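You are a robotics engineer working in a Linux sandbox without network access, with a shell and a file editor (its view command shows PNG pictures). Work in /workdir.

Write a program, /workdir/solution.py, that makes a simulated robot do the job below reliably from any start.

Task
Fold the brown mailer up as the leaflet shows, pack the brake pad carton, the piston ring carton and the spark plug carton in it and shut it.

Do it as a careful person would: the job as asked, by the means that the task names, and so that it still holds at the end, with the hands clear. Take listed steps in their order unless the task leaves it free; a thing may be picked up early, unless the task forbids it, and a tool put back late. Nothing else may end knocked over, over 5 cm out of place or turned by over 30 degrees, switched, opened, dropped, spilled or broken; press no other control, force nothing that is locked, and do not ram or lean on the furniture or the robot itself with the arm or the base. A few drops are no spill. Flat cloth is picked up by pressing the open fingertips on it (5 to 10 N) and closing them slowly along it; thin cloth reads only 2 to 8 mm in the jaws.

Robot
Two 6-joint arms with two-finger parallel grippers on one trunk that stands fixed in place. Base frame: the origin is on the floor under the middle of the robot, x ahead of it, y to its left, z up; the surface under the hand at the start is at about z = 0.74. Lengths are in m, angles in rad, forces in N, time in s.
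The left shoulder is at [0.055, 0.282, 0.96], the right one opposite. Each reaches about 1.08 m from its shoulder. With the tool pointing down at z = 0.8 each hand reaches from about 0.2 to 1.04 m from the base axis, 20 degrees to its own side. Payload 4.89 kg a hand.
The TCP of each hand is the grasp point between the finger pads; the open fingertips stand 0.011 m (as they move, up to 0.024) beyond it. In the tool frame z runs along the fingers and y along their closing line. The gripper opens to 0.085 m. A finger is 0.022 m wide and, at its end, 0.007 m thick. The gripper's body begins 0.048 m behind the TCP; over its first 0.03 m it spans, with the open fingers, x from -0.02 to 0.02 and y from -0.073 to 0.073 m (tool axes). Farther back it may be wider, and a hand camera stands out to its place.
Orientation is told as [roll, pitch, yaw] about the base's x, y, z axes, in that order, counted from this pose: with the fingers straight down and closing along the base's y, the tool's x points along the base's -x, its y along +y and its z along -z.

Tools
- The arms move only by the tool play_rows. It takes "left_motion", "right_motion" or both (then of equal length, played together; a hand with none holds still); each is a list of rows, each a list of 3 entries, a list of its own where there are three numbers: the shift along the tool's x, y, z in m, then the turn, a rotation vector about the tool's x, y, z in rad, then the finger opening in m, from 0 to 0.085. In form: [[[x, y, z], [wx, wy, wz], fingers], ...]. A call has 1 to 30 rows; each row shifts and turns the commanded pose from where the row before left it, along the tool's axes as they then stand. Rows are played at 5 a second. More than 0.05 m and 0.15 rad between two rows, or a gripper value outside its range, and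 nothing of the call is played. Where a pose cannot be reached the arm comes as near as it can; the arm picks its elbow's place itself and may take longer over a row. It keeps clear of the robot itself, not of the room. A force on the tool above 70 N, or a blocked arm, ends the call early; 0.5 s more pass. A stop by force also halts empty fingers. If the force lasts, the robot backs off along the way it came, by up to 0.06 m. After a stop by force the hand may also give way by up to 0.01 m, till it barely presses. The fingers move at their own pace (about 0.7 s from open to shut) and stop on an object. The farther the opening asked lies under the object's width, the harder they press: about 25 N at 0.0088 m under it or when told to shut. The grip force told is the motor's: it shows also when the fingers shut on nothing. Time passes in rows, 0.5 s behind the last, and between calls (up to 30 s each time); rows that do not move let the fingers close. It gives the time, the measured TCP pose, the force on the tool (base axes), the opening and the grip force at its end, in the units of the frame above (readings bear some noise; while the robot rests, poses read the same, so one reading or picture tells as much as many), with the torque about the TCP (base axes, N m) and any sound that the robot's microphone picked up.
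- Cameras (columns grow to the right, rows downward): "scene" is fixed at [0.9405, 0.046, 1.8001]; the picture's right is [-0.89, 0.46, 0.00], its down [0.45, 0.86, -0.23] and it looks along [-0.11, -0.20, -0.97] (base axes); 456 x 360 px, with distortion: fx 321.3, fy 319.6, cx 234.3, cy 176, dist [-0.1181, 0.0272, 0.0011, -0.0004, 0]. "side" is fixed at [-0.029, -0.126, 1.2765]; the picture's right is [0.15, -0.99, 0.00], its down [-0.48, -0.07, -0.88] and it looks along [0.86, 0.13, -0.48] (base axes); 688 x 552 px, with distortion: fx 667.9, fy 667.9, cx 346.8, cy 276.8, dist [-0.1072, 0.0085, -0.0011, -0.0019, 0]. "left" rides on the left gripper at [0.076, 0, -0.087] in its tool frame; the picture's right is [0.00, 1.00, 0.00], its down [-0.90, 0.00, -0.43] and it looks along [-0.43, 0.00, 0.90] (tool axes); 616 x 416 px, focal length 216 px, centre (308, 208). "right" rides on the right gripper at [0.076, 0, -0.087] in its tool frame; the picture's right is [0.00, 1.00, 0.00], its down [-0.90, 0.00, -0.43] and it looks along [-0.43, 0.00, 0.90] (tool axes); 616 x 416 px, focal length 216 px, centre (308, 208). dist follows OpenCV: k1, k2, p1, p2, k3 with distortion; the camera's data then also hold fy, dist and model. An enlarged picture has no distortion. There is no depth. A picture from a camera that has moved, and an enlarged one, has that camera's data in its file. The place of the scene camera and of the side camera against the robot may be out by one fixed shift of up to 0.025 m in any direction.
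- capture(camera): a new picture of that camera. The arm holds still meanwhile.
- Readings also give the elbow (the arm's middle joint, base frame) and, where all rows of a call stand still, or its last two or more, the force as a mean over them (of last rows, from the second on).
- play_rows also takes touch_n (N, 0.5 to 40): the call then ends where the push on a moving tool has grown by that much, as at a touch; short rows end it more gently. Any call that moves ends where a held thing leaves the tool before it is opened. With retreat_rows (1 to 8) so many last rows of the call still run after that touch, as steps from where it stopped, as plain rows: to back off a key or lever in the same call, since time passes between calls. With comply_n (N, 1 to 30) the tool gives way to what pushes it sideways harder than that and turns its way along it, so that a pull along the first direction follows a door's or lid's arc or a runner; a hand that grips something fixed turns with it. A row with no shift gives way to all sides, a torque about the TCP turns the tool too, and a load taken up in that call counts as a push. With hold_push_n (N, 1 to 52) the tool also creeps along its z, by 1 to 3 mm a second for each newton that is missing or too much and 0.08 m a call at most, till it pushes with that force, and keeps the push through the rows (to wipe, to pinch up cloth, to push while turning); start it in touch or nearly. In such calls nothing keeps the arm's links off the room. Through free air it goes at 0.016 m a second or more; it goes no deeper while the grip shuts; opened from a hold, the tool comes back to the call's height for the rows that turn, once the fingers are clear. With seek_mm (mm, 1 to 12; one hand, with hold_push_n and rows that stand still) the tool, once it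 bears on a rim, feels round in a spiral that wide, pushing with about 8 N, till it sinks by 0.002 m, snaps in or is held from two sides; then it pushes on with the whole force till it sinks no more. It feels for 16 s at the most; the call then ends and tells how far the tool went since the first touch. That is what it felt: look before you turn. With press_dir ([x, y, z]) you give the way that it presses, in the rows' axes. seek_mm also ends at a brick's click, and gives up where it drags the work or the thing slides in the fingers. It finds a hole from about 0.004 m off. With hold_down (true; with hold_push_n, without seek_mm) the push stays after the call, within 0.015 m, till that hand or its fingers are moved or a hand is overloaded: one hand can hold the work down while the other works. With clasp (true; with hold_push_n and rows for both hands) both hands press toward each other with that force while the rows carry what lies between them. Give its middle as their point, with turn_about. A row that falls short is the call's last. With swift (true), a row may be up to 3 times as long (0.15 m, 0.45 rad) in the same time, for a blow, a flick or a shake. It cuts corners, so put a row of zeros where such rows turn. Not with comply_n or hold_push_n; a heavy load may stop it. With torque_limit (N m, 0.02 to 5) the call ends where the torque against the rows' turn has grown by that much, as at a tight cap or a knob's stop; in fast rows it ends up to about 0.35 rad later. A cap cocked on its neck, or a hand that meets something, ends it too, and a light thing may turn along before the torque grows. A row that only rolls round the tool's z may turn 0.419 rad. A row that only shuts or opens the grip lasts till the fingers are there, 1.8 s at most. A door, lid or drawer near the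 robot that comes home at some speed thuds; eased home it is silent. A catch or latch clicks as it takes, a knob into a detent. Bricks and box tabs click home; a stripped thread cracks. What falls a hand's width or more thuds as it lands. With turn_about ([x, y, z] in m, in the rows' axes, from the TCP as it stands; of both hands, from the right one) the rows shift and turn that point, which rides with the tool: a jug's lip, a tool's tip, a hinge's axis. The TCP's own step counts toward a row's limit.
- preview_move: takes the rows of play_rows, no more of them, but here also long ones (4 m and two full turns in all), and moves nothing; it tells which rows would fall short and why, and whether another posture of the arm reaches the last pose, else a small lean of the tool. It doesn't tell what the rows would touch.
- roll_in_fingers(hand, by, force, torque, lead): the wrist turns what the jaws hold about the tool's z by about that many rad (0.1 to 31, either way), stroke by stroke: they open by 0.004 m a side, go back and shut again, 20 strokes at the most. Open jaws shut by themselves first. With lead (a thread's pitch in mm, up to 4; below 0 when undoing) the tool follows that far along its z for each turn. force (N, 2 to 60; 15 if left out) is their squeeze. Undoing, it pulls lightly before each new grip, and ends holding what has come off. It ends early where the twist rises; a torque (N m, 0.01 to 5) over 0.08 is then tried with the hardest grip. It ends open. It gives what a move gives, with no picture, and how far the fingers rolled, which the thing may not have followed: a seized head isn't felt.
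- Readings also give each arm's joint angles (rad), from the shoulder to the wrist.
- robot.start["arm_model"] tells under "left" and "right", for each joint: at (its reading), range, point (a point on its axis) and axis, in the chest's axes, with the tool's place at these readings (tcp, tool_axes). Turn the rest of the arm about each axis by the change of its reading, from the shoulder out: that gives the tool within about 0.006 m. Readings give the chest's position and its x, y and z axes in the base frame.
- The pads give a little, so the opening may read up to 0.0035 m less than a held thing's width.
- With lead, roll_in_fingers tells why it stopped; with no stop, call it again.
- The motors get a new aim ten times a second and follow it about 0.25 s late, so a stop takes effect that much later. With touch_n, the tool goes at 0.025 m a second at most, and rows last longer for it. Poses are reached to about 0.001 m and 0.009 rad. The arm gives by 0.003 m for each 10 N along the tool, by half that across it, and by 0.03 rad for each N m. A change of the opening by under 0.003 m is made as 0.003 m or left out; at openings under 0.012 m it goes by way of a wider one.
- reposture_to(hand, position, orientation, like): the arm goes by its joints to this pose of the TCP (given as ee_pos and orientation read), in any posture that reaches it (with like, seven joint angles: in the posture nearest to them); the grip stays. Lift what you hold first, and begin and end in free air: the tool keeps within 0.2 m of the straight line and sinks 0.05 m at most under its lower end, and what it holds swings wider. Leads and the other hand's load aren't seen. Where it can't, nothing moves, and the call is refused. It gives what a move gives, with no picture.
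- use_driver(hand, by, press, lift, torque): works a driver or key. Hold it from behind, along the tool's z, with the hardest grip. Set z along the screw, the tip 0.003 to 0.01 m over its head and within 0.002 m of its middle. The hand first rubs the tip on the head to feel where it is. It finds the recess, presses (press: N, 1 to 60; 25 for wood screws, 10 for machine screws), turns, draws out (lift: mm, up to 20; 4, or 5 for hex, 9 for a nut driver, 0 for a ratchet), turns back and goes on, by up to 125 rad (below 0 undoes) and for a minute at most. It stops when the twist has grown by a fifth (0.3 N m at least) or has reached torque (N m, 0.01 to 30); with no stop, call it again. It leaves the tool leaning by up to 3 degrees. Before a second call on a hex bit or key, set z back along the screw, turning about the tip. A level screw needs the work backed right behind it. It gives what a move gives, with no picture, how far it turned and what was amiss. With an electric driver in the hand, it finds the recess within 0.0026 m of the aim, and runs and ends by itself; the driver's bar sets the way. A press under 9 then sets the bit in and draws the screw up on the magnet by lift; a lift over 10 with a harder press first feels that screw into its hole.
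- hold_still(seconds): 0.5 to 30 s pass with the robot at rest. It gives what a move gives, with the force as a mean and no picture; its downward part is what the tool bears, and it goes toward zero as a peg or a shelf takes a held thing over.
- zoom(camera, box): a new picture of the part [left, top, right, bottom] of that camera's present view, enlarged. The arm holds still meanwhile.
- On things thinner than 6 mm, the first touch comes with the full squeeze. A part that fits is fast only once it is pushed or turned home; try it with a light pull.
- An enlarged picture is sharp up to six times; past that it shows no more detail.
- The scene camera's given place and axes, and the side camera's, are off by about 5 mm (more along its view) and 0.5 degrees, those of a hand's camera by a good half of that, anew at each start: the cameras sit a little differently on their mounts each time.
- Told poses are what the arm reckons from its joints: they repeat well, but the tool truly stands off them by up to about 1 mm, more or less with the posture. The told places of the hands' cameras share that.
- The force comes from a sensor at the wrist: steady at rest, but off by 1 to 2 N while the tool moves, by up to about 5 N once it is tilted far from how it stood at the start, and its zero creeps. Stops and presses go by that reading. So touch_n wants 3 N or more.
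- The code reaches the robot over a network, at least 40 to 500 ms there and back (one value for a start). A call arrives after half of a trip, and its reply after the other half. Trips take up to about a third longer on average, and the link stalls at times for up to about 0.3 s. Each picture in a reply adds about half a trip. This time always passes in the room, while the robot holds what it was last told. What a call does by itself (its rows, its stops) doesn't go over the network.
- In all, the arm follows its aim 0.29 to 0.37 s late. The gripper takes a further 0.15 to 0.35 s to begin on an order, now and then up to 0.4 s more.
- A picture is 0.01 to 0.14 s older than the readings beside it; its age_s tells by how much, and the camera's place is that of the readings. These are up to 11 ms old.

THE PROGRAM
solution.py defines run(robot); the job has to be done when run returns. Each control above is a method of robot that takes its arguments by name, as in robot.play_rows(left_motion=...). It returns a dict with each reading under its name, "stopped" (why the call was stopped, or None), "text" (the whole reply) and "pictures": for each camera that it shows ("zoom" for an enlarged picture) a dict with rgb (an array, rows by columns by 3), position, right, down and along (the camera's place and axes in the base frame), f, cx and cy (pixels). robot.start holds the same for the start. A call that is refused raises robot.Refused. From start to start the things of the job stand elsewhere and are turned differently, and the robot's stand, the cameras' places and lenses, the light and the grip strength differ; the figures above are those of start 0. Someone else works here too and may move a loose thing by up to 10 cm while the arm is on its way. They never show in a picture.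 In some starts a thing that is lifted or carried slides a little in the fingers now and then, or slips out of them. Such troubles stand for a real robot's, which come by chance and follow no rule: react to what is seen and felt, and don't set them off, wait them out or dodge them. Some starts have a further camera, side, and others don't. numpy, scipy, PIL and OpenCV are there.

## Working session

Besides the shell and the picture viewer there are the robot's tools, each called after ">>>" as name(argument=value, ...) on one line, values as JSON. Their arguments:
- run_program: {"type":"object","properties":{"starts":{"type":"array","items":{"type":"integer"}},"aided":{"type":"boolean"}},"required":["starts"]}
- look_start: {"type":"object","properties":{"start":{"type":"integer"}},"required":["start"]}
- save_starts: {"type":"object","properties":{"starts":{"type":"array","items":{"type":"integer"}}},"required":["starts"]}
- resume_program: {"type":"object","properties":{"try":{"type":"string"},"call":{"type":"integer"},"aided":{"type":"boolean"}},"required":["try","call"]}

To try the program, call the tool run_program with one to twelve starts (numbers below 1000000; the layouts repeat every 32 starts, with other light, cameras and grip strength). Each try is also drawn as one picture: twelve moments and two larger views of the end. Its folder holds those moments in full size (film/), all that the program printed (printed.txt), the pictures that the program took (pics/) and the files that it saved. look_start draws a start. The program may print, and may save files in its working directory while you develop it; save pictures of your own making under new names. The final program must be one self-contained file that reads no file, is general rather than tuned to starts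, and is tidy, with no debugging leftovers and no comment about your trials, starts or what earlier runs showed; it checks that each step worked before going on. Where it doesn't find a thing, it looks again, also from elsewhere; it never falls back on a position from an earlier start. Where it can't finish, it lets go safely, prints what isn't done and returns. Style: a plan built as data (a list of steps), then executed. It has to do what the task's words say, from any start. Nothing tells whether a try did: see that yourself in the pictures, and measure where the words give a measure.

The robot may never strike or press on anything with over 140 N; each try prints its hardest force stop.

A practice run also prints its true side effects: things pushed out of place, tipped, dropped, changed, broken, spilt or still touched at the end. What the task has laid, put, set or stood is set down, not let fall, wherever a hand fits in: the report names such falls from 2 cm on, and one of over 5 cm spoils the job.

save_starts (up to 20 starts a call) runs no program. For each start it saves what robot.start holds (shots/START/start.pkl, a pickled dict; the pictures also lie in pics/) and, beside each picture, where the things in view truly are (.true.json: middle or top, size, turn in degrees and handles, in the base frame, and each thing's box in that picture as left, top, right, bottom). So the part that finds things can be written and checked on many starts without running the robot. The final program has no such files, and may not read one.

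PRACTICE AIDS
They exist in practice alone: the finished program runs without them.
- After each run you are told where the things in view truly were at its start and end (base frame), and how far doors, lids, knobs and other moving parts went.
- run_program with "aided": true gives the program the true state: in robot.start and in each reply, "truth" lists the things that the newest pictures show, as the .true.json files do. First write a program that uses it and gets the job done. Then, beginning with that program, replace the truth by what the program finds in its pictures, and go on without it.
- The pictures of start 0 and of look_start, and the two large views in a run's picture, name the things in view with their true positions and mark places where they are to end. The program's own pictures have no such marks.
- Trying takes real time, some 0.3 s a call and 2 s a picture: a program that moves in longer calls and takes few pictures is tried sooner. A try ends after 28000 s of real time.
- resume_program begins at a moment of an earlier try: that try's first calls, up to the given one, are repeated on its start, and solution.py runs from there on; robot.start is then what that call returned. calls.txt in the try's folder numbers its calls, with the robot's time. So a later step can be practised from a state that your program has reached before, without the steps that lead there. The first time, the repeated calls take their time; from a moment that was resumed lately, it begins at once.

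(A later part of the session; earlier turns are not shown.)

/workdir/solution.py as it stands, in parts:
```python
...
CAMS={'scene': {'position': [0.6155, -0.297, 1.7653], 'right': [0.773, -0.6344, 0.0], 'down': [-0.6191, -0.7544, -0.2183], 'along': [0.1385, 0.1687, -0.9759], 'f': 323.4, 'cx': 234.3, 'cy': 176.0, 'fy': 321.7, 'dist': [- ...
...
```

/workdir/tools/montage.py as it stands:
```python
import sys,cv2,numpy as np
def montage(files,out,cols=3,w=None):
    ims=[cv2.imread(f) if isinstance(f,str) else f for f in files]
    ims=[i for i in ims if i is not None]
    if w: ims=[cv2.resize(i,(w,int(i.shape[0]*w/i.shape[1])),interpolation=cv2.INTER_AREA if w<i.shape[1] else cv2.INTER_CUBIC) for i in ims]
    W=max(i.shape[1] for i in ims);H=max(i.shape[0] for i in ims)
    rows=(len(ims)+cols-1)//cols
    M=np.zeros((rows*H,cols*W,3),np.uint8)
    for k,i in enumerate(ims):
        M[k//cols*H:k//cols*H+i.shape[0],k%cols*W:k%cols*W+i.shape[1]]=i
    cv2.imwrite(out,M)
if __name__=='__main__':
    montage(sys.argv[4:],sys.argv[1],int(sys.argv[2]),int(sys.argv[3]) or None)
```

```bash
cd /workdir && cat dev/lib.py && cat dev/e4.py && cat tools/mk.py tools/last.sh
```

```text
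import numpy as np, json, cv2, pickle
from scipy.spatial.transform import Rotation as Rot
np.set_printoptions(precision=1, suppress=True, linewidth=200)
def print(*a):
    open('log.txt','a').write(' '.join(str(x) for x in a)+'\n')
R0=np.diag([-1.,1,-1])
H=('left','right')
def rz(a): return Rot.from_euler('z',a,degrees=True).as_matrix()
def rv(ax,a): return Rot.from_rotvec(np.array(ax,float)/np.linalg.norm(ax)*np.radians(a)).as_matrix()
def unit(v): v=np.array(v,float); return v/np.linalg.norm(v)
def tipoff(g):
    return float(np.interp(g,[0,10,20,30,40,50,60,70,80,85],[24.3,24.2,23.7,22.9,21.7,20.1,18.1,15.7,12.7,11]))
def ori(xaz,lean_az=0,lean=0):
    """tool x (camera side) toward azimuth xaz, then body leaned toward lean_az"""
    R=rz(xaz-180)@R0
    return rv([-np.sin(np.radians(lean_az)),np.cos(np.radians(lean_az)),0],lean)@R
SHORT={'front wall':'F','back wall':'B','lid':'Lid','tuck flap':'T','left front ear':'LFE','right front ear':'RFE','left back ear':'LBE','right back ear':'RBE',
 'left outer wall':'LO','left wall top':'LT','left inner wall':'LI','right outer wall':'RO','right wall top':'RT','right inner wall':'RI','left lid wing':'LW','right lid wing':'RW'}
class Rig:
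    def __init__(s,robot):
        s.r=robot; s.last=robot.start; s.cmd={}; s.g={}
        s.T={}
        for h in H:
            s.cmd[h]=s.meas(h); s.g[h]=min(85,s.last[h+'_finger_gap']*1000)
            if s.g[h]<5: s.g[h]=0
        s.o=np.zeros(3); s.M=np.eye(3); s.n=0
        s.upd(s.last)
    def upd(s,r):
        s.fresh={t['name'].replace('brown mailer ',''):t for t in r.get('truth',[])}
        s.T.update(s.fresh)
    def frame_truth(s):
        m=s.T['brown mailer']; s.o=np.array(m['centre'])*1000; s.o[2]=740; s.M=rz(m['yaw'])
    def frame(s,x,y,yaw): s.o=np.array([x,y,740.]); s.M=rz(yaw)
    def meas(s,h):
        return np.array(s.last[h+'_ee_pos'])*1000, Rot.from_euler('xyz',s.last[h+'_orientation']).as_matrix()@R0
    def tip(s,h,cmd=False):
        p,R=s.cmd[h] if cmd else s.meas(h)
        g=s.g[h] if cmd else s.last[h+'_finger_gap']*1000
        return s.M.T@(p+R[:,2]*tipoff(g)-s.o), s.M.T@R
    def force(s,h): return s.M.T@np.array(s.last[h+'_contact_force'])
    def go(s,left=None,right=None,v=40,w=8,quiet=False,**kw):
        """waypoints (tip, R, gap) in the mailer frame; None keeps"""
        W={h:(x if isinstance(x,list) else [x]) for h,x in zip(H,(left,right)) if x is not None}
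        n=max(len(x) for x in W.values())
        seq={h:[] for h in W}
        cur={h:s.tip(h,True)+(s.g[h],) for h in W}
        for i in range(n):
            nxt={}; k=1
            for h in W:
                q=W[h][i] if i<len(W[h]) and W[h][i] is not None else (None,)*3
                q=tuple(q)+(None,)*(3-len(q))
                nxt[h]=tuple(c if a is None else (np.array(a,float) if j<2 else a) for j,(a,c) in enumerate(zip(q,cur[h])))
                ang=np.degrees(Rot.from_matrix(cur[h][1].T@nxt[h][1]).magnitude())
                k=max(k,int(np.ceil(np.linalg.norm(nxt[h][0]-cur[h][0])/v-1e-6)),int(np.ceil(ang/w-1e-6)))
            for h in W:
                a,b=cur[h],nxt[h]; r=Rot.from_matrix(a[1].T@b[1]).as_rotvec()
                for j in range(1,k+1):
                    t=j/k; R=s.M@a[1]@Rot.from_rotvec(r*t).as_matrix()
                    seq[h].append((s.o+s.M@(a[0]+(b[0]-a[0])*t)-R[:,2]*tipoff(b[2]),R,b[2]))
            cur=nxt
        N=len(next(iter(seq.values())))
        for i in range(0,N,30):
            args={}; st={h:s.cmd[h] for h in W}
            for h in W:
                p,R=s.cmd[h]; rows=[]
                for q,Q,g in seq[h][i:i+30]:
                    rows.append([list(R.T@(q-p)/1000),list(Rot.from_matrix(R.T@Q).as_rotvec()),float(g)/1000]); p,R=q,Q
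                s.cmd[h]=(p,R); s.g[h]=g; args[h+'_motion']=rows
            s.last=r=s.r.play_rows(**args,**kw); s.n+=1; s.upd(r)
            extra=[l for l in r['text'].split('\n') if not any(l.startswith(x) for x in('time','left_','right_','chest','left joints','right joints'))]
            if extra: print('   >>',[e[:90] for e in extra])
            if r['stopped'] or 'hold_push_n' in kw or 'comply_n' in kw:
                for h in W:
                    m=s.meas(h)
                    if r['stopped']:
                        P=[st[h]]+[q[:2] for q in seq[h][i:i+30]]; best=None
                        for a,b in zip(P,P[1:]):
                            d=b[0]-a[0]; t=np.clip((m[0]-a[0])@d/max(d@d,1e-9),0,1); q=a[0]+t*d
                            Q=a[1]@Rot.from_rotvec(Rot.from_matrix(a[1].T@b[1]).as_rotvec()*t).as_matrix()
                            e=np.linalg.norm(q-m[0])+50*Rot.from_matrix(Q.T@m[1]).magnitude()
                            if best is None or e<best[0]: best=(e,q,Q)
                        s.cmd[h]=best[1:] if best[0]<3 else m
                    else: s.cmd[h]=m
            if r['stopped']: break
        if not quiet: s.say()
        return r
    def say(s,W=H):
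        f=lambda v,k=1:','.join(f'{x:.{k}f}' for x in v)
        print(f"#{s.n} t{s.last['time']:.0f}",*[f"{h[0].upper()} {f(s.tip(h)[0])} F {f(s.force(h),0)} g{s.last[h+'_finger_gap']*1000:.0f}"+(' ERR'+f(s.tip(h)[0]-s.tip(h,True)[0],0) if np.linalg.norm(s.tip(h)[0]-s.tip(h,True)[0])>2.5 else '') for h in W],'|',s.angles())
    def angles(s):
        o=' '.join(f"{SHORT[n]}={s.fresh[n]['now']:.0f}" for n in SHORT if n in s.fresh and abs(s.fresh[n]['now'])>=1)
        if 'brown mailer' in s.fresh:
            m=s.fresh['brown mailer']; d=s.M.T@(np.array(m['centre'])*1000-s.o)
            o+=f" @({d[0]:.0f},{d[1]:.0f},{d[2]:.0f}) {m['yaw']:.0f} tilt{m['tilt']}"
        return o
    def pic(s,cam,name,box=None):
        r=s.r.zoom(camera=cam,box=[int(b) for b in box]) if box is not None else s.r.capture(camera=cam)
        s.n+=1; s.upd(r); p=list(r['pictures'].values())[0]
        cv2.imwrite(name+'.png',p['rgb'][:,:,::-1]); pickle.dump(p,open(name+'.pkl','wb')); return p
    def look(s,cam,name,at=(0,30,40),rad=200):
        c=CAMS[cam]; d=(s.o+s.M@np.array(at,float))/1000-c['position']; z=d@c['along']
        u,v=c['cx']+c['f']*(d@c['right'])/z,c['cy']+c['f']*(d@c['down'])/z; k=c['f']*rad/1000/z
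        Hh,Ww=c['shape']
        p=s.pic(cam,name,[max(0,u-k),max(0,v-k*.78),min(Ww,u+k),min(Hh,v+k*.78)]); print('  pic',name,s.angles()); return p
    def hold(s,h,n=15):
        return s.go(**{h:[None]*6},hold_push_n=n,hold_down=True,press_dir=list(s.cmd[h][1].T@[0,0,-1]))
    def wait(s,t):
        s.last=s.r.hold_still(seconds=t); s.n+=1; s.upd(s.last); s.say()
def corners(R,G):
    return np.array([R@np.array([x,sy*(G/2+y),0]) for x in(-11,11) for sy in(-1,1) for y in(0,7)])

def low(p,R,G):
    """waypoint with the tip centre over p[:2] and the lowest corner at p[2]"""
    return (np.array(p,float)-[0,0,corners(R,G)[:,2].min()],R,G)
def at(p,R,G,local):
    """waypoint that puts a point of the hand (tool axes, from the tip centre) at p"""
    return (np.array(p,float)-R@np.array(local,float),R,G)
def run(robot):
    g=Rig(robot); g.frame_truth()
    RL=ori(90,90,25); X=28
    def W(y,z,lean): return at([X,y,z],ori(-90,-90,lean),0,[-11,0,0])
    g.go(left=[low([0,5,100],RL,85),low([0,5,5],RL,85)],right=[W(-125,100,0),W(-118,2,0)])
    g.hold('left',35)
    g.go(right=W(-118,-5,0),v=1,touch_n=3,quiet=True)
    z=g.tip('right',True)[0][2]+.1
    def arc(a,r): b=np.radians(a); return W(-59-r*np.cos(b),z+r*np.sin(b),np.clip((a-5)*1.3,0,40))
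    g.go(right=[arc(0,45),None,None],v=4)
    g.go(right=[arc(a,45) for a in range(2,11,2)]+[None],v=4)
    g.go(right=[arc(a,45) for a in range(13,26,3)]+[None],v=4)
    g.go(right=[arc(a,45) for a in range(30,46,5)]+[None]*3,v=4)
    g.look('side','a',(0,-60,30),130)
    if g.T['front wall']['now']<10: return
    g.go(right=[arc(a,45) for a in (35,25,18)]+[W(-125,15,40)],v=10)
    def fl(a): 
        b=np.radians(a); return W(-59-45*np.cos(b)-1.5*np.sin(b),1.5+45*np.sin(b)-1.5*np.cos(b),40)
    for a in (60,90,105,120,135):
        g.go(right=[fl(x) for x in range(15,a+1,15)]+[None,None,None],v=12)
        if a==135: g.look('side','b',(0,-60,30),130)
        g.go(right=[fl(x) for x in range(a,20,-15)]+[W(-125,15,40)],v=25)
        if g.T['front wall']['now']<3: return
    g.look('side','c',(0,-60,30),130)
    g.wait(10)
import sys,pickle
st=sys.argv[2] if len(sys.argv)>2 else '0'
d=pickle.load(open(f'/workdir/shots/{st}/start.pkl','rb'))
C={k:{**{a:(b.tolist() if hasattr(b,'tolist') else b) for a,b in p.items() if a!='rgb'},'shape':p['rgb'].shape[:2]} for k,p in d['pictures'].items() if k in('scene','side')}
open('/workdir/solution.py','w').write(open('/workdir/dev/lib.py').read()+f'\nCAMS={C!r}\n'+open(sys.argv[1]).read())
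#!/bin/bash
# usage: last.sh cols width names...
cd /workdir; d=$(ls -d runs/* | tail -1); cat $d/log.txt | cut -c1-260
c=$1; w=$2; shift; shift; f=""
if [ $# -eq 0 ]; then f=$(ls -tr $d/*.png | grep -v film.png); else for n in "$@"; do f="$f $(ls $d/$n.png)"; done; fi
[ -n "$c" ] && python3 tools/montage.py tmp/m.png $c $w $f; date
```

View /workdir/start0/pics/000_side.png

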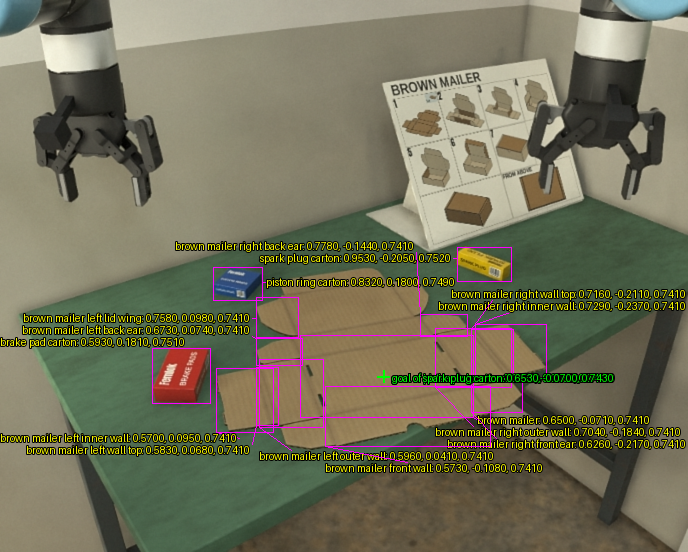

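```bash
cd /workdir && ls tmp shots/19 shots/19/pics runs/013_start13 && cat shots/19/pics/*side*.true.json | head -c 5000
```

```text
runs/013_start13:
b.pkl
b.png
c.pkl
c.png
calls.txt
film
film.png
log.txt
pics
printed.txt
solution.py

shots/19:
pics
start.pkl

shots/19/pics:
000_left.json
000_left.png
000_left.true.json
000_right.json
000_right.png
000_right.true.json
000_scene.json
000_scene.png
000_scene.true.json
000_side.json
000_side.png
000_side.true.json

tmp:
m.png
{"time_s": 0.0, "things": [{"name": "brown mailer", "centre": [0.636, -0.119, 0.741], "size": [0.196, 0.118, 0.003], "yaw": -60.0, "tilt": 0, "foot_top_z": [0.74, 0.743], "box": [280, 323, 444, 425]}, {"name": "brake pad carton", "centre": [0.674, 0.156, 0.751], "size": [0.084, 0.052, 0.022], "yaw": -73.0, "tilt": 0, "foot_top_z": [0.74, 0.762], "box": [108, 357, 189, 415]}, {"name": "brown mailer inside", "top": [0.639, -0.117, 0.743], "size": [0.152, 0.091], "yaw": -60.0}, {"name": "piston ring carton", "centre": [0.535, 0.149, 0.749], "size": [0.056, 0.056, 0.018], "yaw": -15.0, "tilt": 0, "foot_top_z": [0.74, 0.758], "box": [131, 434, 195, 485]}, {"name": "spark plug carton", "centre": [0.851, -0.279, 0.752], "size": [0.088, 0.024, 0.024], "yaw": 121.0, "tilt": 0, "foot_top_z": [0.74, 0.764], "box": [390, 256, 431, 291]}, {"name": "brown mailer right front ear", "centre": [0.624, -0.265, 0.741], "handles": [[0.638, -0.282, 0.741]], "moves": "turns", "axis": [-0.86, -0.51, 0.0], "pivot": [0.609, -0.244, 0.741], "now": -0.0, "shut_open": [90.0, 0.0], "box": [445, 338, 485, 367]}, {"name": "brown mailer left lid wing", "centre": [0.729, 0.06, 0.741], "handles": [[0.732, 0.081, 0.741]], "moves": "turns", "axis": [0.86, 0.51, 0.0], "pivot": [0.736, 0.041, 0.741], "now": 0.0, "shut_open": [90.0, 0.0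], "box": [190, 335, 256, 368]}, {"name": "brown mailer left back ear", "centre": [0.647, 0.028, 0.741], "handles": [[0.633, 0.044, 0.741]], "moves": "turns", "axis": [0.86, 0.51, 0.0], "pivot": [0.662, 0.007, 0.741], "now": 0.0, "shut_open": [90.0, 0.0], "box": [231, 367, 280, 402]}, {"name": "brown mailer front wall", "centre": [0.562, -0.162, 0.741], "moves": "turns", "axis": [-0.51, 0.86, 0.0], "pivot": [0.585, -0.148, 0.741], "now": 0.0, "shut_open": [90.0, 0.0], "box": [352, 352, 476, 443]}, {"name": "brown mailer left inner wall", "centre": [0.542, 0.04, 0.741], "handles": [[0.533, 0.056, 0.741]], "moves": "turns", "axis": [0.86, 0.51, 0.0], "pivot": [0.555, 0.018, 0.741], "now": 0.0, "shut_open": [90.0, 0.0], "box": [214, 406, 314, 474]}, {"name": "brown mailer right outer wall", "centre": [0.699, -0.226, 0.741], "moves": "turns", "axis": [-0.86, -0.51, 0.0], "pivot": [0.685, -0.203, 0.741], "now": -0.0, "shut_open": [90.0, 0.0], "box": [377, 308, 465, 353]}, {"name": "brown mailer left wall top", "centre": [0.557, 0.015, 0.741], "moves": "turns", "axis": [0.86, 0.51, 0.0], "pivot": [0.559, 0.012, 0.741], "now": 0.0, "shut_open": [90.0, 0.0], "box": [246, 404, 317, 450]}, {"name": "brown mailer right wall top", "centre": [0.714, -0.252, 0.741], "moves": "turns", "axis": [-0.86, -0.51, 0.0], "pivot": [0.712, -0.249, 0.741], "now": 0.0, "shut_open": [90.0, 0.0], "box": [401, 307, 465, 336]}, {"name": "brown mailer right inner wall", "centre": [0.729, -0.277, 0.741], "handles": [[0.738, -0.293, 0.741]], "moves": "turns", "axis": [-0.86, -0.51, 0.0], "pivot": [0.716, -0.255, 0.741], "now": 0.0, "shut_open": [90.0, 0.0], "box": [402, 296, 481, 334]}, {"name": "brown mailer left outer wall", "centre": [0.572, -0.011, 0.741], "moves": "turns", "axis": [0.86, 0.51, 0.0],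 "pivot": [0.586, -0.034, 0.741], "now": -0.0, "shut_open": [90.0, 0.0], "box": [247, 383, 350, 449]}, {"name": "brown mailer lid", "centre": [0.782, -0.033, 0.741], "moves": "turns", "axis": [0.51, -0.86, 0.0], "pivot": [0.732, -0.062, 0.741], "now": -0.0, "shut_open": [90.0, 0.0], "box": [204, 290, 343, 365]}]}
```

```bash
cd /workdir && ls runs/003_start0 runs/003_start0/pics runs/004_start0 runs/004_start0/pics; cat tools/tables.py; cat tools/rect.py; cat tools/montage.py
```

```text
runs/003_start0:
blank_zoom.png
calls.txt
film
film.png
leaf1_zoom.png
leaf2_zoom.png
leaf3_zoom.png
leaf_zoom.png
pics
printed.txt
solution.py

runs/003_start0/pics:
000_left.json
000_left.png
000_right.json
000_right.png
000_scene.json
000_scene.png
000_side.json
000_side.png
002_zoom.json
002_zoom.png
003_zoom.json
003_zoom.png
004_zoom.json
004_zoom.png
005_zoom.json
005_zoom.png
006_zoom.json
006_zoom.png

runs/004_start0:
calls.txt
film
film.png
grip0.pkl
grip0.png
grip1.pkl
grip1.png
grip2.pkl
grip2.png
grip3.pkl
grip3.png
pics
printed.txt
solution.py
top0.pkl
top0.png
top1.pkl
top1.png
top2.pkl
top2.png
topz0.pkl
topz0.png
topz1.pkl
topz1.png
topz2.pkl
topz2.png

runs/004_start0/pics:
000_left.json
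000_left.png
000_right.json
000_right.png
000_scene.json
000_scene.png
000_side.json
000_side.png
002_left.json
002_left.png
003_zoom.json
003_zoom.png
005_left.json
005_left.png
006_zoom.json
006_zoom.png
009_left.json
009_left.png
010_zoom.json
010_zoom.png
013_zoom.json
013_zoom.png
017_zoom.json
017_zoom.png
020_zoom.json
020_zoom.png
024_zoom.json
024_zoom.png
import sys;sys.path[:0]=['tools']
import numpy as np,cv2,pickle,json,glob
from montage import montage
def proj(p,P):
    d=P-p['position'];z=d@p['along'];z=np.where(z>1e-3,z,np.nan);x=d@p['right']/z;y=d@p['down']/z
    if p.get('dist') is not None:
        k1,k2,p1,p2,k3=p['dist'];r=x*x+y*y;r=np.where(r<1.5,r,np.nan);f=1+k1*r+k2*r*r+k3*r**3
        x,y=x*f+2*p1*x*y+p2*(r+2*x*x),y*f+p1*(r+2*y*y)+2*p2*x*y
    return p['cx']+p['f']*x-.5,p['cy']+p.get('fy',p['f'])*y-.5
if __name__=='__main__':
  ims=[]
  for s in range(32):
    d=pickle.load(open(f'shots/{s}/start.pkl','rb'));p=d['pictures']['scene']
    Y,X=np.meshgrid(np.arange(.6,-.9,-.004),np.arange(1.7,.2,-.004))
    u,v=proj(p,np.dstack([X,Y,X*0+.74]))
    im=cv2.remap(p['rgb'][:,:,::-1].copy(),np.nan_to_num(u,nan=-9).astype('f'),np.nan_to_num(v,nan=-9).astype('f'),cv2.INTER_LINEAR)
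    f=im.astype(float);m=((f[...,1]>1.15*f[...,2])&(f[...,1]>1.05*f[...,0])).astype('u1')
    m=cv2.morphologyEx(m,cv2.MORPH_OPEN,np.ones((2,2)))
    n,l,st,_=cv2.connectedComponentsWithStats(m);k=1+np.argmax(st[1:,4]);P=np.c_[X[l==k],Y[l==k]].astype('f')
    r=cv2.minAreaRect(P*1000);print(s,np.round(r[0]),np.round(r[1]),round(r[2]),p['rgb'].shape[:2],round(p['f']),np.round(p['position'],2),p.get('model'),d['pictures']['left']['rgb'].shape[:2],d['pictures']['left']['f'],d['pictures']['left'].get('dist'))
    for x in np.arange(.2,1.7,.2): cv2.line(im,(0,int((1.7-x)/.004)),(8,int((1.7-x)/.004)),(255,255,255))
    cv2.drawMarker(im,(150,250),(255,255,0));cv2.putText(im,str(s),(10,20),0,.7,(0,255,255),2);ims.append(im)
  montage(ims,'tmp/m.png',8,240)
import numpy as np,cv2,pickle
def rect(p,o,ex,ey,xr,yr,s=3,grid=20):
    X,Y=np.meshgrid(np.arange(xr[0],xr[1],1/s),np.arange(yr[1],yr[0],-1/s))
    P=(np.array(o)+X[...,None]*np.array(ex)+Y[...,None]*np.array(ey))/1000-p['position']
    z=P@p['along'];u=p['cx']+p['f']*(P@p['right'])/z-.5;v=p['cy']+p['f']*(P@p['down'])/z-.5
    im=cv2.remap(p['rgb'][:,:,::-1].copy(),u.astype('f'),v.astype('f'),cv2.INTER_CUBIC)
    if grid:
        ov=im.copy()
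        for x in range(-(-xr[0]//grid)*grid,xr[1],grid):
            c=int((x-xr[0])*s);cv2.line(ov,(c,0),(c,9999),(255,255,0),1);cv2.putText(im,str(x),(c+1,12),0,.4,(0,255,255),1)
        for y in range(-(-yr[0]//grid)*grid,yr[1],grid):
            c=int((yr[1]-y)*s);cv2.line(ov,(0,c),(9999,c),(255,255,0),1);cv2.putText(im,str(y),(1,c-2),0,.4,(0,255,255),1)
        im=cv2.addWeighted(im,.7,ov,.3,0)
    return im
import sys,cv2,numpy as np
def montage(files,out,cols=3,w=None):
    ims=[cv2.imread(f) if isinstance(f,str) else f for f in files]
    ims=[i for i in ims if i is not None]
    if w: ims=[cv2.resize(i,(w,int(i.shape[0]*w/i.shape[1])),interpolation=cv2.INTER_AREA if w<i.shape[1] else cv2.INTER_CUBIC) for i in ims]
    W=max(i.shape[1] for i in ims);H=max(i.shape[0] for i in ims)
    rows=(len(ims)+cols-1)//cols
    M=np.zeros((rows*H,cols*W,3),np.uint8)
    for k,i in enumerate(ims):
        M[k//cols*H:k//cols*H+i.shape[0],k%cols*W:k%cols*W+i.shape[1]]=i
    cv2.imwrite(out,M)
if __name__=='__main__':
    montage(sys.argv[4:],sys.argv[1],int(sys.argv[2]),int(sys.argv[3]) or None)
```

View /workdir/runs/003_start0/leaf_zoom.png

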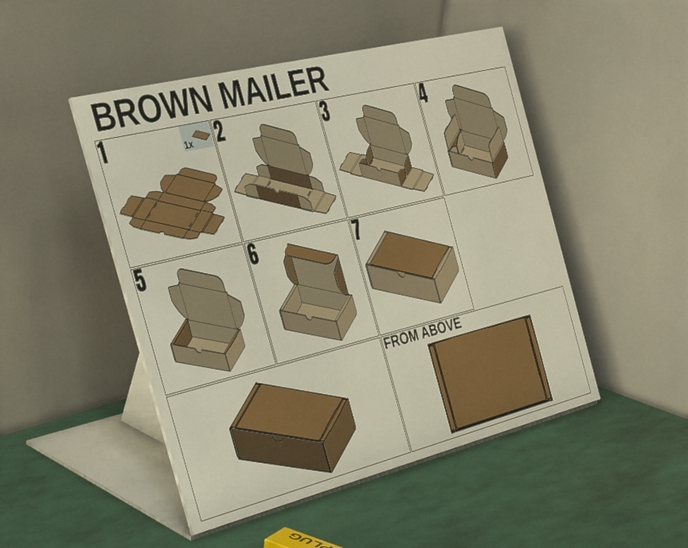

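```bash
cd /workdir && python3 tools/montage.py tmp/m.png 2 600 runs/004_start0/grip0.png runs/004_start0/grip1.png runs/004_start0/grip2.png runs/004_start0/grip3.png
```

```text
(no output)
```

View /workdir/tmp/m.png

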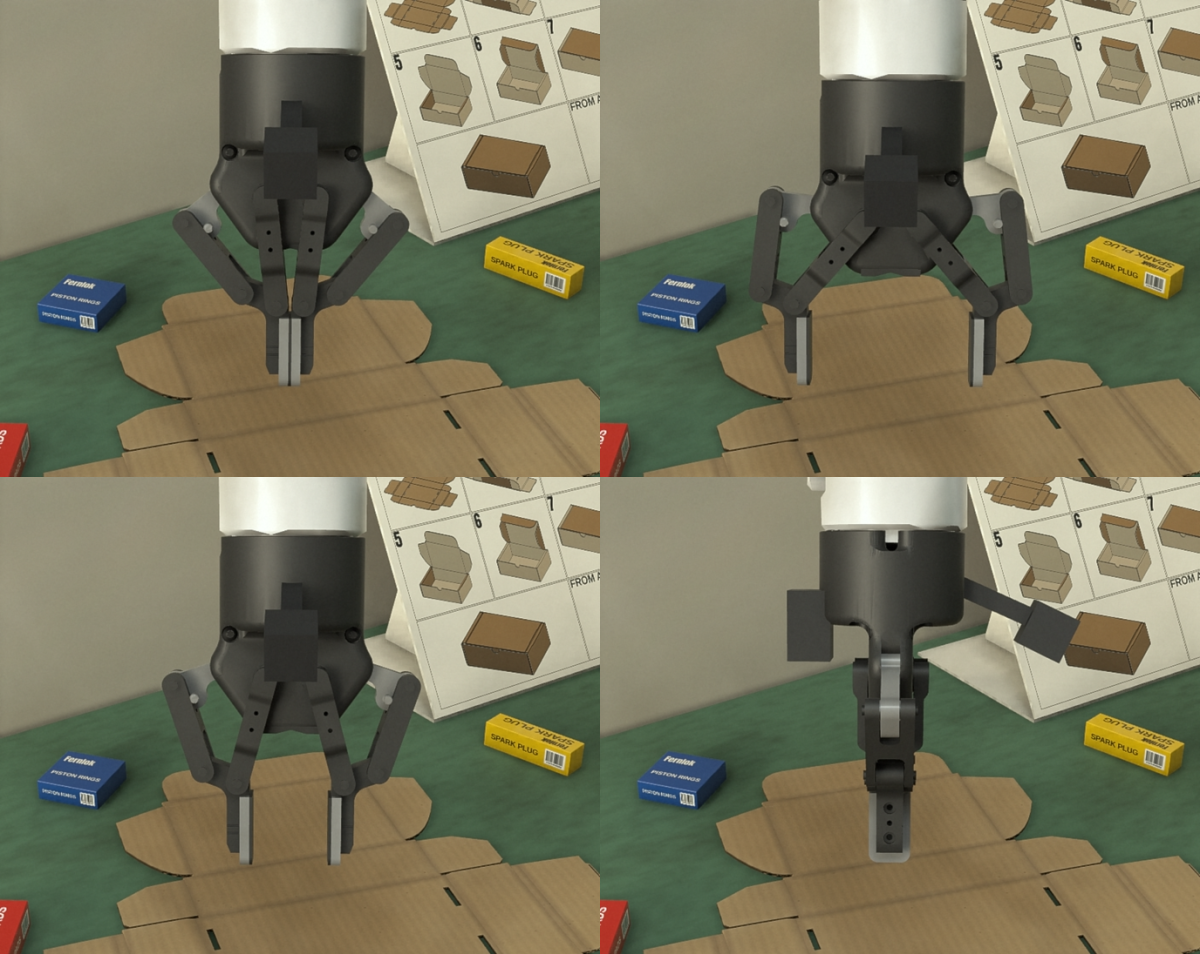

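```bash
cd /workdir && cp dev/lib.py dev/lib_old.py && cat > dev/lib.py <<'EOF'
import numpy as np, json, cv2, pickle
from scipy.spatial.transform import Rotation as Rot
np.set_printoptions(precision=1, suppress=True, linewidth=200)
def print(*a):
    open('log.txt','a').write(' '.join(str(x) for x in a)+'\n')
R0=np.diag([-1.,1,-1])
H=('left','right')
BASE={'left':np.array([60,420.]),'right':np.array([60,-420.])}
def sin(a): return np.sin(np.radians(a))
def cos(a): return np.cos(np.radians(a))
def wrap(a): return (a+180)%360-180
def rz(a): return Rot.from_euler('z',a,degrees=True).as_matrix()
def unit(v): v=np.array(v,float); return v/np.linalg.norm(v)
def tipoff(g):
    return float(np.interp(g,[0,10,20,30,40,50,60,70,80,85],[24.3,24.2,23.7,22.9,21.7,20.1,18.1,15.7,12.7,11]))
def axes(az,lx,ly):
    return Rot.from_rotvec(np.radians([-ly,lx,0])).as_matrix()@rz(az-180)@R0
def pose(p,az,lean=(0,0),gap=0,at=(0,0,0)):
    return np.r_[np.array(p,float)-axes(az,*lean)@np.array(at,float),az,lean,gap]
def corners(q):
    R=axes(*q[3:6]); return q[:3]+np.array([R@np.array([x,sy*(q[6]/2+y),0]) for x in(-11,11) for sy in(-1,1) for y in(0,6.5)])
def low(p,az,lean=(0,0),gap=0):
    q=pose(p,az,lean,gap); q[2]+=p[2]-corners(q)[:,2].min(); return q
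def up(q,dz): q=q.copy(); q[2]+=dz; return q
def atz(q,z): q=q.copy(); q[2]=z; return q
def sh(q,d): q=q.copy(); q[:3]+=d; return q
def gp(q,g): q=q.copy(); q[6]=g; return q
SHORT={'front wall':'F','back wall':'B','lid':'Lid','tuck flap':'T','left front ear':'LFE','right front ear':'RFE','left back ear':'LBE','right back ear':'RBE',
 'left outer wall':'LO','left wall top':'LT','left inner wall':'LI','right outer wall':'RO','right wall top':'RT','right inner wall':'RI','left lid wing':'LW','right lid wing':'RW'}
class Rig:
    def __init__(s,robot):
        s.r=robot; s.last=robot.start; s.cmd={}; s.g={}
        s.T={}
        for h in H:
            s.cmd[h]=s.meas(h); s.g[h]=min(85,s.last[h+'_finger_gap']*1000)
            if s.g[h]<5: s.g[h]=0
        s.o=np.array([0,0,740.]); s.M=np.eye(3); s.n=0; s.yaw=0
        s.upd(s.last)
    def upd(s,r):
        s.fresh={t['name'].replace('brown mailer ',''):t for t in r.get('truth',[])}
        s.T.update(s.fresh)
    def frame_truth(s):
        m=s.T['brown mailer']; s.frame(m['centre'][0]*1000,m['centre'][1]*1000,m['yaw'])
    def frame(s,x,y,yaw): s.o=np.array([x,y,740.]); s.M=rz(yaw); s.yaw=yaw; print('frame',x,y,yaw)
    def meas(s,h):
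        return np.array(s.last[h+'_ee_pos'])*1000, Rot.from_euler('xyz',s.last[h+'_orientation']).as_matrix()@R0
    def unwrap(s,h,q):
        d=BASE[h]-(s.o+s.M@q[:3]-266*s.M@axes(*q[3:6])[:,2])[:2]; mid=np.degrees(np.arctan2(d[1],d[0]))-s.yaw
        q=np.array(q,float); q[3]=mid+wrap(q[3]-mid); return q
    def at(s,h,cmd=True):
        p,R=s.cmd[h] if cmd else s.meas(h)
        g=s.g[h] if cmd else s.last[h+'_finger_gap']*1000
        p=s.M.T@(p+R[:,2]*tipoff(g)-s.o); R=s.M.T@R; b=-R[:,2]
        l=b[:2]/max(np.hypot(*b[:2]),1e-9)*np.degrees(np.arctan2(np.hypot(*b[:2]),b[2]))
        x=Rot.from_rotvec(np.radians([l[1],-l[0],0])).apply(R[:,0])
        return s.unwrap(h,np.r_[p,np.degrees(np.arctan2(x[1],x[0])),l,g])
    def force(s,h): return s.M.T@np.array(s.last[h+'_contact_force'])
    def sync(s,*W):
        for h in W: s.cmd[h]=s.meas(h)
    def go(s,left=None,right=None,v=42,w=8.3,quiet=False,**kw):
        W={h:(x if isinstance(x,list) else [x]) for h,x in zip(H,(left,right)) if x is not None}
        n=max(len(x) for x in W.values())
        seq={h:[] for h in W}
        cur={h:s.at(h) for h in W}
        for i in range(n):
            nxt={}; k=1
            vi=v[i] if isinstance(v,list) else v
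            for h in W:
                a=cur[h]; b=nxt[h]=s.unwrap(h,W[h][i]) if i<len(W[h]) and W[h][i] is not None else a
                m=(a+b)/2; e=(b-a)*1e-3
                ang=max(np.degrees(Rot.from_matrix(axes(*x[3:6]).T@axes(*(x+e)[3:6])).magnitude())*1e3 for x in(a,m,b))
                k=max(k,int(np.ceil(np.linalg.norm(b[:3]-a[:3])/vi-1e-6)),int(np.ceil(ang/w-1e-6)),int(np.ceil((np.linalg.norm(b[:3]-a[:3])+abs(tipoff(a[6])-tipoff(b[6]))+.43*ang)/49.5)))
            for h in W:
                a,b=cur[h],nxt[h]
                for j in range(1,k+1):
                    q=a+(b-a)*j/k; R=s.M@axes(*q[3:6])
                    seq[h].append((s.o+s.M@q[:3]-R[:,2]*tipoff(q[6]),R,b[6]))
            cur=nxt
        N=len(next(iter(seq.values())))
        for i in range(0,N,30):
            args={}; st={h:s.cmd[h] for h in W}
            for h in W:
                p,R=s.cmd[h]; rows=[]
                for q,Q,g in seq[h][i:i+30]:
                    rows.append([list(R.T@(q-p)/1000),list(Rot.from_matrix(R.T@Q).as_rotvec()),float(g)/1000]); p,R=q,Q
                s.cmd[h]=(p,R); s.g[h]=g; args[h+'_motion']=rows
            s.last=r=s.r.play_rows(**args,**kw); s.n+=1; s.upd(r)
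            extra=[l for l in r['text'].split('\n') if not any(l.startswith(x) for x in('time','left_','right_','chest','left joints','right joints'))]
            if extra: print('   >>',[e[:140] for e in extra])
            if r['stopped'] or 'hold_push_n' in kw or 'comply_n' in kw:
                for h in W:
                    m=s.meas(h)
                    if r['stopped']:
                        P=[st[h]]+[q[:2] for q in seq[h][i:i+30]]; best=None
                        for a,b in zip(P,P[1:]):
                            d=b[0]-a[0]; t=np.clip((m[0]-a[0])@d/max(d@d,1e-9),0,1); q=a[0]+t*d
                            Q=a[1]@Rot.from_rotvec(Rot.from_matrix(a[1].T@b[1]).as_rotvec()*t).as_matrix()
                            e=np.linalg.norm(q-m[0])+50*Rot.from_matrix(Q.T@m[1]).magnitude()
                            if best is None or e<best[0]: best=(e,q,Q)
                        s.cmd[h]=best[1:] if best[0]<3 else m
                    else: s.cmd[h]=m
            if r['stopped']: break
        if not quiet: s.say(tuple(W))
        return r
    def mv(s,h,path,**kw): return s.go(**{h:path},**kw)
    def say(s,W=H):
        f=lambda v,k=1:','.join(f'{x:.{k}f}' for x in v)
        o=[]
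        for h in W:
            m=s.at(h,False); e=(m-s.at(h))[:3]
            o.append(f"{h[0].upper()} {f(m[:2],0)},{m[2]:.1f} F {f(s.force(h),0)} g{m[6]:.0f}"+(' ERR'+f(e,0) if np.linalg.norm(e)>2.5 else ''))
        print(f"#{s.n} t{s.last['time']:.0f}",*o,'|',s.angles())
    def angles(s,all=False):
        P=s.__dict__.setdefault('P',{}); o=[]
        for n in SHORT:
            if n in s.fresh and (abs(s.fresh[n]['now']-P.get(n,0))>=1.5 or all and abs(s.fresh[n]['now'])>=1):
                P[n]=s.fresh[n]['now']; o.append(f"{SHORT[n]}={P[n]:.0f}")
        if 'brown mailer' in s.fresh:
            m=s.fresh['brown mailer']; d=s.M.T@(np.array(m['centre'])*1000-s.o)
            t=f"@({d[0]:.0f},{d[1]:.0f},{d[2]:.0f}) {wrap(m['yaw']-s.yaw):.0f}"+(f" tilt{m['tilt']}" if m['tilt'] else '')
            if t!=P.get('m'): o.append(t); P['m']=t
        return ' '.join(o)
    def pic(s,cam,name,box=None):
        r=s.r.zoom(camera=cam,box=[int(b) for b in box]) if box is not None else s.r.capture(camera=cam)
        s.n+=1; s.upd(r); p=list(r['pictures'].values())[0]
        cv2.imwrite(name+'.png',p['rgb'][:,:,::-1]); pickle.dump({**p,'truth':dict(s.T)},open(name+'.pkl','wb')); print('  pic',name,s.angles()); return p
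    def look(s,cam,name,at=(0,30,40),rad=200):
        c=CAMS[cam]; d=(s.o+s.M@np.array(at,float))/1000-c['position']; z=d@c['along']
        u,v=c['cx']+c['f']*(d@c['right'])/z,c['cy']+c['f']*(d@c['down'])/z; k=c['f']*rad/1000/z
        Hh,Ww=c['shape']
        return s.pic(cam,name,[max(0,u-k),max(0,v-k*.78),min(Ww,u+k),min(Hh,v+k*.78)])
    def hold(s,h,n=15):
        return s.go(**{h:[None]*6},hold_push_n=n,hold_down=True,press_dir=list(s.cmd[h][1].T@[0,0,-1]))
    def free(s,h,dz=20):
        s.mv(h,[up(s.at(h),dz),None],v=10,quiet=True); s.sync(h)
    def wait(s,t):
        s.last=s.r.hold_still(seconds=t); s.n+=1; s.upd(s.last); s.say()
    def ang(s,n): return s.T[n]['now']
EOF
cat > dev/s1.py <<'EOF'
def front_wall(g):
    X=28
    def W(y,z,lean): return pose([X,y,z],-90,(0,-lean),0,[-11,0,0])
    hold=low([0,8,5],90,(0,25),85)
    g.go(left=[up(hold,95),hold],right=[W(-125,100,0),W(-118,2,0)])
    g.hold('left',35)
    g.go(right=W(-118,-5,0),v=1,touch_n=3,quiet=True)
    z=g.at('right')[2]+.1
    def arc(a,r): return W(-59-r*cos(a),z+r*sin(a),np.clip((a-5)*1.3,0,40))
    g.go(right=[arc(0,45),None,None]+[arc(a,45) for a in range(2,11,2)]+[arc(a,45) for a in range(13,26,3)]+[arc(a,45) for a in range(30,46,5)]+[None]*2,v=4)
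    def fl(a): return W(-59-45*cos(a)-1.5*sin(a),1.5+45*sin(a)-1.5*cos(a),40)
    g.go(right=[fl(x) for x in (60,75,90,105,120,130,140)]+[None,None],v=12)
    g.go(right=[fl(x) for x in (120,100,80,60)]+[W(-110,90,30)],v=25)
    g.free('left')
def back_wall(g):
    X=30
    def W(y,z,lean): return pose([X,y,z],90,(0,lean),0,[-11,0,0])
    hold=low([178,0,5],0,(20,0),85)
    g.go(left=[atz(g.at('left'),60),W(282,60,0),None,W(281,2,0)],right=[sh(g.at('right'),[60,0,20]),up(hold,100),None,hold])
    g.hold('right',35)
    g.go(left=W(281,-5,0),v=1,touch_n=3,quiet=True)
    z=g.at('left')[2]+.1
    def arc(a,r): return W(59+r*cos(a),z+r*sin(a),np.clip((a-3)*1.5,0,25))
    r=210
    g.go(left=[arc(0,r),None,None,None],v=4)
    g.go(left=[arc(a,r) for a in (.5,1,1.5,2,3,4,5)]+[None]*2,v=8)
    g.go(left=[arc(a,r) for a in (7,9,12,15)]+[None]*2,v=12)
    g.look('side','a',(0,100,50),260)
    g.go(left=[arc(a,r) for a in (20,25,30)]+[None]*2,v=20)
    g.go(left=[arc(a,r-(a-30)/4) for a in (35,40,50,60)]+[None]*2,v=20)
    g.go(left=[arc(a,200) for a in (70,80,88)]+[None]*2,v=20)
    g.look('side','b',(0,100,50),260)
    def fl(a,r=45): return W(59+r*cos(a)+1.5*sin(a),1.5+r*sin(a)-1.5*cos(a),28)
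    g.go(left=[fl(88,120),None],v=20)
    g.go(left=[fl(88),None],v=20)
    g.go(left=[fl(x) for x in (105,120,130,140)]+[None,None],v=8)
    g.look('side','c',(0,30,50),260)
    g.go(left=[fl(x) for x in (120,100,85)]+[W(130,60,28)],v=15)
    g.look('side','d',(0,30,50),260)
EOF
cat > dev/e6.py <<'EOF'
def run(robot):
    g=Rig(robot); g.frame_truth()
    front_wall(g); g.frame_truth()
    back_wall(g)
EOF
cat > tools/mk.py <<'EOF'
import sys,pickle
st=sys.argv[1]
d=pickle.load(open(f'/workdir/shots/{st}/start.pkl','rb'))
C={k:{**{a:(b.tolist() if hasattr(b,'tolist') else b) for a,b in p.items() if a!='rgb'},'shape':p['rgb'].shape[:2]} for k,p in d['pictures'].items() if k in('scene','side')}
open('/workdir/solution.py','w').write(open('/workdir/dev/lib.py').read()+f'\nCAMS={C!r}\n'+''.join(open(f'/workdir/dev/{n}.py').read() for n in sys.argv[2:]))
EOF
python3 tools/mk.py 0 s1 e6; python3 tools/tables.py | cut -c1-60 | head -32
```

```text
0 [ 754. -300.] [1055. 1174.] 45 (360, 456) 321 [0.94 0.05 1
1 [ 771. -307.] [ 950. 1130.] 45 (360, 456) 274 [ 1.04 -0.15
2 [883. -73.] [ 547. 1096.] 44 (360, 456) 376 [ 0.72 -0.47  
3 [ 937. -142.] [ 549. 1092.] 45 (360, 456) 327 [ 0.64 -0.45
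4 [ 681. -316.] [ 985. 1136.] 44 (360, 456) 360 [ 0.88 -0.11
5 [ 757. -304.] [1028. 1173.] 45 (360, 456) 320 [0.87 0.04 1
6 [ 869. -153.] [ 549. 1089.] 45 (360, 456) 380 [ 0.63 -0.48
7 [ 936. -182.] [ 546. 1083.] 45 (360, 456) 335 [ 0.63 -0.43
8 [ 942. -128.] [ 564. 1135.] 45 (360, 456) 241 [ 0.01 -0.  
9 [ 754. -304.] [1021. 1157.] 45 (360, 456) 329 [ 0.98 -0.03
10 [ 824. -158.] [ 535. 1078.] 45 (360, 456) 388 [ 0.7  -0.5
11 [643.  -9.] [546. 605.] 45 (360, 456) 440 [ 0.48 -0.6   2
12 [899. -90.] [ 534. 1081.] 45 (360, 456) 264 [ 0.78 -0.03 
13 [870. -94.] [ 542. 1093.] 46 (360, 456) 323 [ 0.62 -0.3  
14 [880. -90.] [ 546. 1089.] 45 (360, 456) 332 [ 0.63 -0.35 
15 [ 890. -108.] [ 552. 1095.] 45 (360, 456) 289 [ 0.86 -0.2
16 [ 885. -100.] [ 547. 1086.] 45 (360, 456) 237 [ 0.89 -0.2
17 [876. -85.] [ 550. 1102.] 45 (360, 456) 440 [ 0.38 -0.35 
18 [ 906. -102.] [ 537. 1080.] 45 (360, 456) 353 [ 0.66 -0.4
19 [ 815. -155.] [ 563. 1117.] 45 (360, 456) 257 [0.01 0.   
20 [ 898. -158.] [ 549. 1092.] 45 (360, 456) 304 [ 0.84 -0.3
21 [ 878. -267.] [ 851. 1291.] 14 (360, 456) 327 [ 0.76 -0.0
22 [ 831. -184.] [ 542. 1084.] 45 (360, 456) 311 [ 0.62 -0.5
23 [ 939. -167.] [ 543. 1095.] 45 (360, 456) 330 [ 0.84 -0.5
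24 [ 954. -456.] [216. 486.] 43 (360, 456) 272 [ 1.1  -0.23 
25 [753. -51.] [546. 594.] 45 (360, 456) 330 [ 0.65 -0.51  1
26 [ 895. -223.] [ 543. 1083.] 45 (360, 456) 400 [ 0.52 -0.5
27 [ 925. -187.] [ 552. 1103.] 45 (360, 456) 268 [ 0.01 -0.0
28 [908. -95.] [ 546. 1081.] 46 (360, 456) 330 [ 0.8  -0.52 
29 [ 892. -168.] [ 554. 1103.] 45 (360, 456) 279 [ 0.64 -0.1
30 [ 957. -531.] [795. 527.] 58 (360, 456) 332 [0.92 0.11 1.
31 [ 813. -146.] [ 549. 1091.] 46 (360, 456) 296 [ 0.64 -0.3
```

>>> run_program(starts=[0], aided=true)

```text
start 0: the program ran to its end; ended at 45 s after 24 calls; force stops 2, the hardest at 75 N; side effects: none; picture: runs/014_start0/film.png
truly, at the start (base frame, m): brown mailer middle [0.65, -0.071, 0.741], turned -64.0 degrees; brake pad carton middle [0.593, 0.181, 0.751], turned 7.0 degrees; brown mailer inside top [0.653, -0.07, 0.743], turned -64.0 degrees; piston ring carton middle [0.832, 0.18, 0.749], turned -100.0 degrees; spark plug carton middle [0.953, -0.205, 0.752], turned 57.0 degrees; brown mailer right inner wall middle [0.729, -0.237, 0.741], turned to 0.0 degrees (shut 90.0, open 0.0); brown mailer right wall top middle [0.716, -0.211, 0.741], turned to 0.0 degrees (shut 90.0, open 0.0); brown mailer right outer wall middle [0.704, -0.184, 0.741], turned to -0.0 degrees (shut 90.0, open 0.0); brown mailer right front ear middle [0.626, -0.217, 0.741], turned to -0.0 degrees (shut 90.0, open 0.0); brown mailer left inner wall middle [0.57, 0.095, 0.741], turned to 0.0 degrees (shut 90.0, open 0.0); brown mailer right back ear middle [0.778, -0.144, 0.741], turned to 0.0 degrees (shut 90.0, open 0.0); brown mailer left back ear middle [0.673, 0.074, 0.741], turned to 0.0 degrees (shut 90.0, open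 0.0); brown mailer left wall top middle [0.583, 0.068, 0.741], turned to 0.0 degrees (shut 90.0, open 0.0); brown mailer left lid wing middle [0.758, 0.098, 0.741], turned to 0.0 degrees (shut 90.0, open 0.0); brown mailer left outer wall middle [0.596, 0.041, 0.741], turned to -0.0 degrees (shut 90.0, open 0.0); brown mailer front wall middle [0.573, -0.108, 0.741], turned to 0.0 degrees (shut 90.0, open 0.0)
truly, at the end (base frame, m): brown mailer middle [0.663, -0.069, 0.741], turned -64.0 degrees; brake pad carton middle [0.593, 0.181, 0.751], turned 7.0 degrees; brown mailer inside top [0.667, -0.067, 0.743], turned -64.0 degrees; piston ring carton middle [0.832, 0.18, 0.749], turned -100.0 degrees; spark plug carton middle [0.953, -0.205, 0.752], turned 57.0 degrees; brown mailer right wall top middle [0.732, -0.208, 0.742], turned to -0.0 degrees (shut 90.0, open 0.0); brown mailer right inner wall middle [0.745, -0.234, 0.743], turned to -0.0 degrees (shut 90.0, open 0.0); brown mailer back wall middle [0.74, -0.031, 0.742], turned to 0.1 degrees (shut 90.0, open 0.0); brown mailer right outer wall middle [0.719, -0.181, 0.742], turned to 0.7 degrees (shut 90.0, open 0.0); brown mailer lid middle [0.815, 0.006, 0.742], turned to -0.1 degrees (shut 90.0, open 0.0); brown mailer right front ear middle [0.641, -0.214, 0.742], turned to 0.2 degrees (shut 90.0, open 0.0); brown mailer right lid wing middle [0.864, -0.088, 0.742], turned to 0.2 degrees (shut 90.0, open 0.0); brown mailer right back ear middle [0.792, -0.14, 0.742], turned to 0.6 degrees (shut 90.0, open 0.0); brown mailer tuck flap middle [0.887, 0.042, 0.742], turned to -0.0 degrees (shut 90.0, open 0.0); brown mailer left lid wing middle [0.77, 0.102, 0.742], turned to 0.0 degrees (shut 90.0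, open 0.0); brown mailer left back ear middle [0.685, 0.077, 0.742], turned to 0.1 degrees (shut 90.0, open 0.0)
truly, parts that move: brown mailer right inner wall turns from 90 (shut) to 0 (open) degrees: 0 at the start, 0 to 0 on the way, -0 at the end; brown mailer right wall top turns from 90 (shut) to 0 (open) degrees: 0 at the start, 0 to 0 on the way, -0 at the end; brown mailer right outer wall turns from 90 (shut) to 0 (open) degrees: -0 at the start, -0 to 0.8 on the way, 0.7 at the end; brown mailer right front ear turns from 90 (shut) to 0 (open) degrees: -0 at the start, -0 to 0.2 on the way, 0.2 at the end; brown mailer left inner wall turns from 90 (shut) to 0 (open) degrees: 0 at the start, 0 to 0 on the way, 0 at the end; brown mailer right back ear turns from 90 (shut) to 0 (open) degrees: 0 at the start, 0 to 0.6 on the way, 0.6 at the end; brown mailer left back ear turns from 90 (shut) to 0 (open) degrees: 0 at the start, 0 to 0.1 on the way, 0.1 at the end; brown mailer left wall top turns from 90 (shut) to 0 (open) degrees: 0 at the start, 0 to 0 on the way, -0 at the end
```

```bash
cd /workdir && tools/last.sh 2 500
```

```text
frame 650.0 -71.0 -64.0
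#1 t5 L -0,9,9.1 F 0,1,-1 g85 R 28,-129,2.0 F -0,1,-1 g0 | @(0,0,1) 0
#2 t7 L 0,9,6.4 F -7,-6,35 g86 | 
   >> ['stops so far: 1, the hardest at 70 N', 'stopped in row 6 (left hand): the force on the tool passed its limit at 70 N (the readings are from after the stop); the commanded pose is n']
#4 t12 R 30,-121,-6.3 F -0,-1,-0 g0 | @(0,3,1) 0
   >> ['stops so far: 1, the hardest at 70 N']
#5 t15 R 29,-35,22.0 F -0,3,0 g0 ERR1,-1,-3 | @(1,9,1) 0
   >> ['stops so far: 1, the hardest at 70 N']
#6 t17 R 29,-119,83.3 F 0,3,0 g0 | 
   >> ['stops so far: 1, the hardest at 70 N']
frame 658.0 -68.0 -64.0
   >> ['left hand out of reach, approached as far as the arm can: row 12 (row 12: joint 3 at its end (1 is at the shoulder); short by 0.025 m and 0.', 'stops so far: 1, the hardest at 70 N']
#8 t22 L 21,220,58.9 F -0,-0,-1 g0 ERR-9,-72,57 R 165,-21,109.7 F 0,-0,-0 g85 ERR-13,-21,101 | @(0,0,2) 0
   >> ['stops so far: 1, the hardest at 70 N']
#9 t24 R 167,-22,74.2 F -0,-0,-0 g85 | 
   >> ['stops so far: 1, the hardest at 70 N']
   >> ['stops so far: 1, the hardest at 70 N']
#11 t28 L 21,206,53.2 F -0,0,-0 g0 ERR-9,-74,58 | 
   >> ['stops so far: 1, the hardest at 70 N']
#12 t31 L 20,206,70.6 F -0,0,-1 g0 ERR-10,-73,58 | 
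   >> ['left hand out of reach, approached as far as the arm can: row 1 (row 1: joint 3 at its end (1 is at the shoulder); short by 0.007 m and 0.05', 'stops so far: 1, the hardest at 70 N']
#13 t32 L 20,206,70.5 F -0,0,-0 g0 ERR-10,-66,24 | 
  pic a 
   >> ['left hand out of reach, approached as far as the arm can: row 1 (row 1: joint 3 at its end (1 is at the shoulder); short by 0.014 m and 0.10', 'stops so far: 1, the hardest at 70 N']
#15 t33 L 19,204,71.8 F 0,0,-1 g0 ERR-11,-47,-24 | 
   >> ['stops so far: 1, the hardest at 70 N']
#16 t35 L 18,109,118.6 F -0,0,-0 g0 ERR-12,-62,-47 | 
   >> ['stops so far: 1, the hardest at 70 N']
#17 t37 L 18,11,116.8 F -0,0,-0 g0 ERR-12,-65,-73 | 
  pic b 
   >> ['stops so far: 1, the hardest at 70 N']
#19 t39 L 19,29,45.5 F -0,0,-1 g0 ERR-11,-46,-71 | 
   >> ['stops so far: 1, the hardest at 70 N']
#20 t41 L 23,44,3.9 F -13,-20,64 g0 ERR-7,-28,-37 | @(2,4,1) 0
   >> ['stops so far: 2, the hardest at 75 N', 'stopped in row 4 (left hand): the force on the tool passed its limit at 75 N (the readings are from after the stop); the commanded pose is n']
#21 t42 L 24,44,4.1 F -2,-1,5 g0 | @(3,4,1) 0
  pic c 
   >> ['left hand out of reach, approached as far as the arm can: row 9 (row 9: joint 3 at its end (1 is at the shoulder); short by 0.008 m and 0.0 ', 'stops so far: 2, the hardest at 75 N']
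#23 t45 L 28,106,45.7 F 0,0,-1 g0 ERR-2,-34,-9 | 
  pic d 
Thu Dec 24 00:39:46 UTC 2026
```

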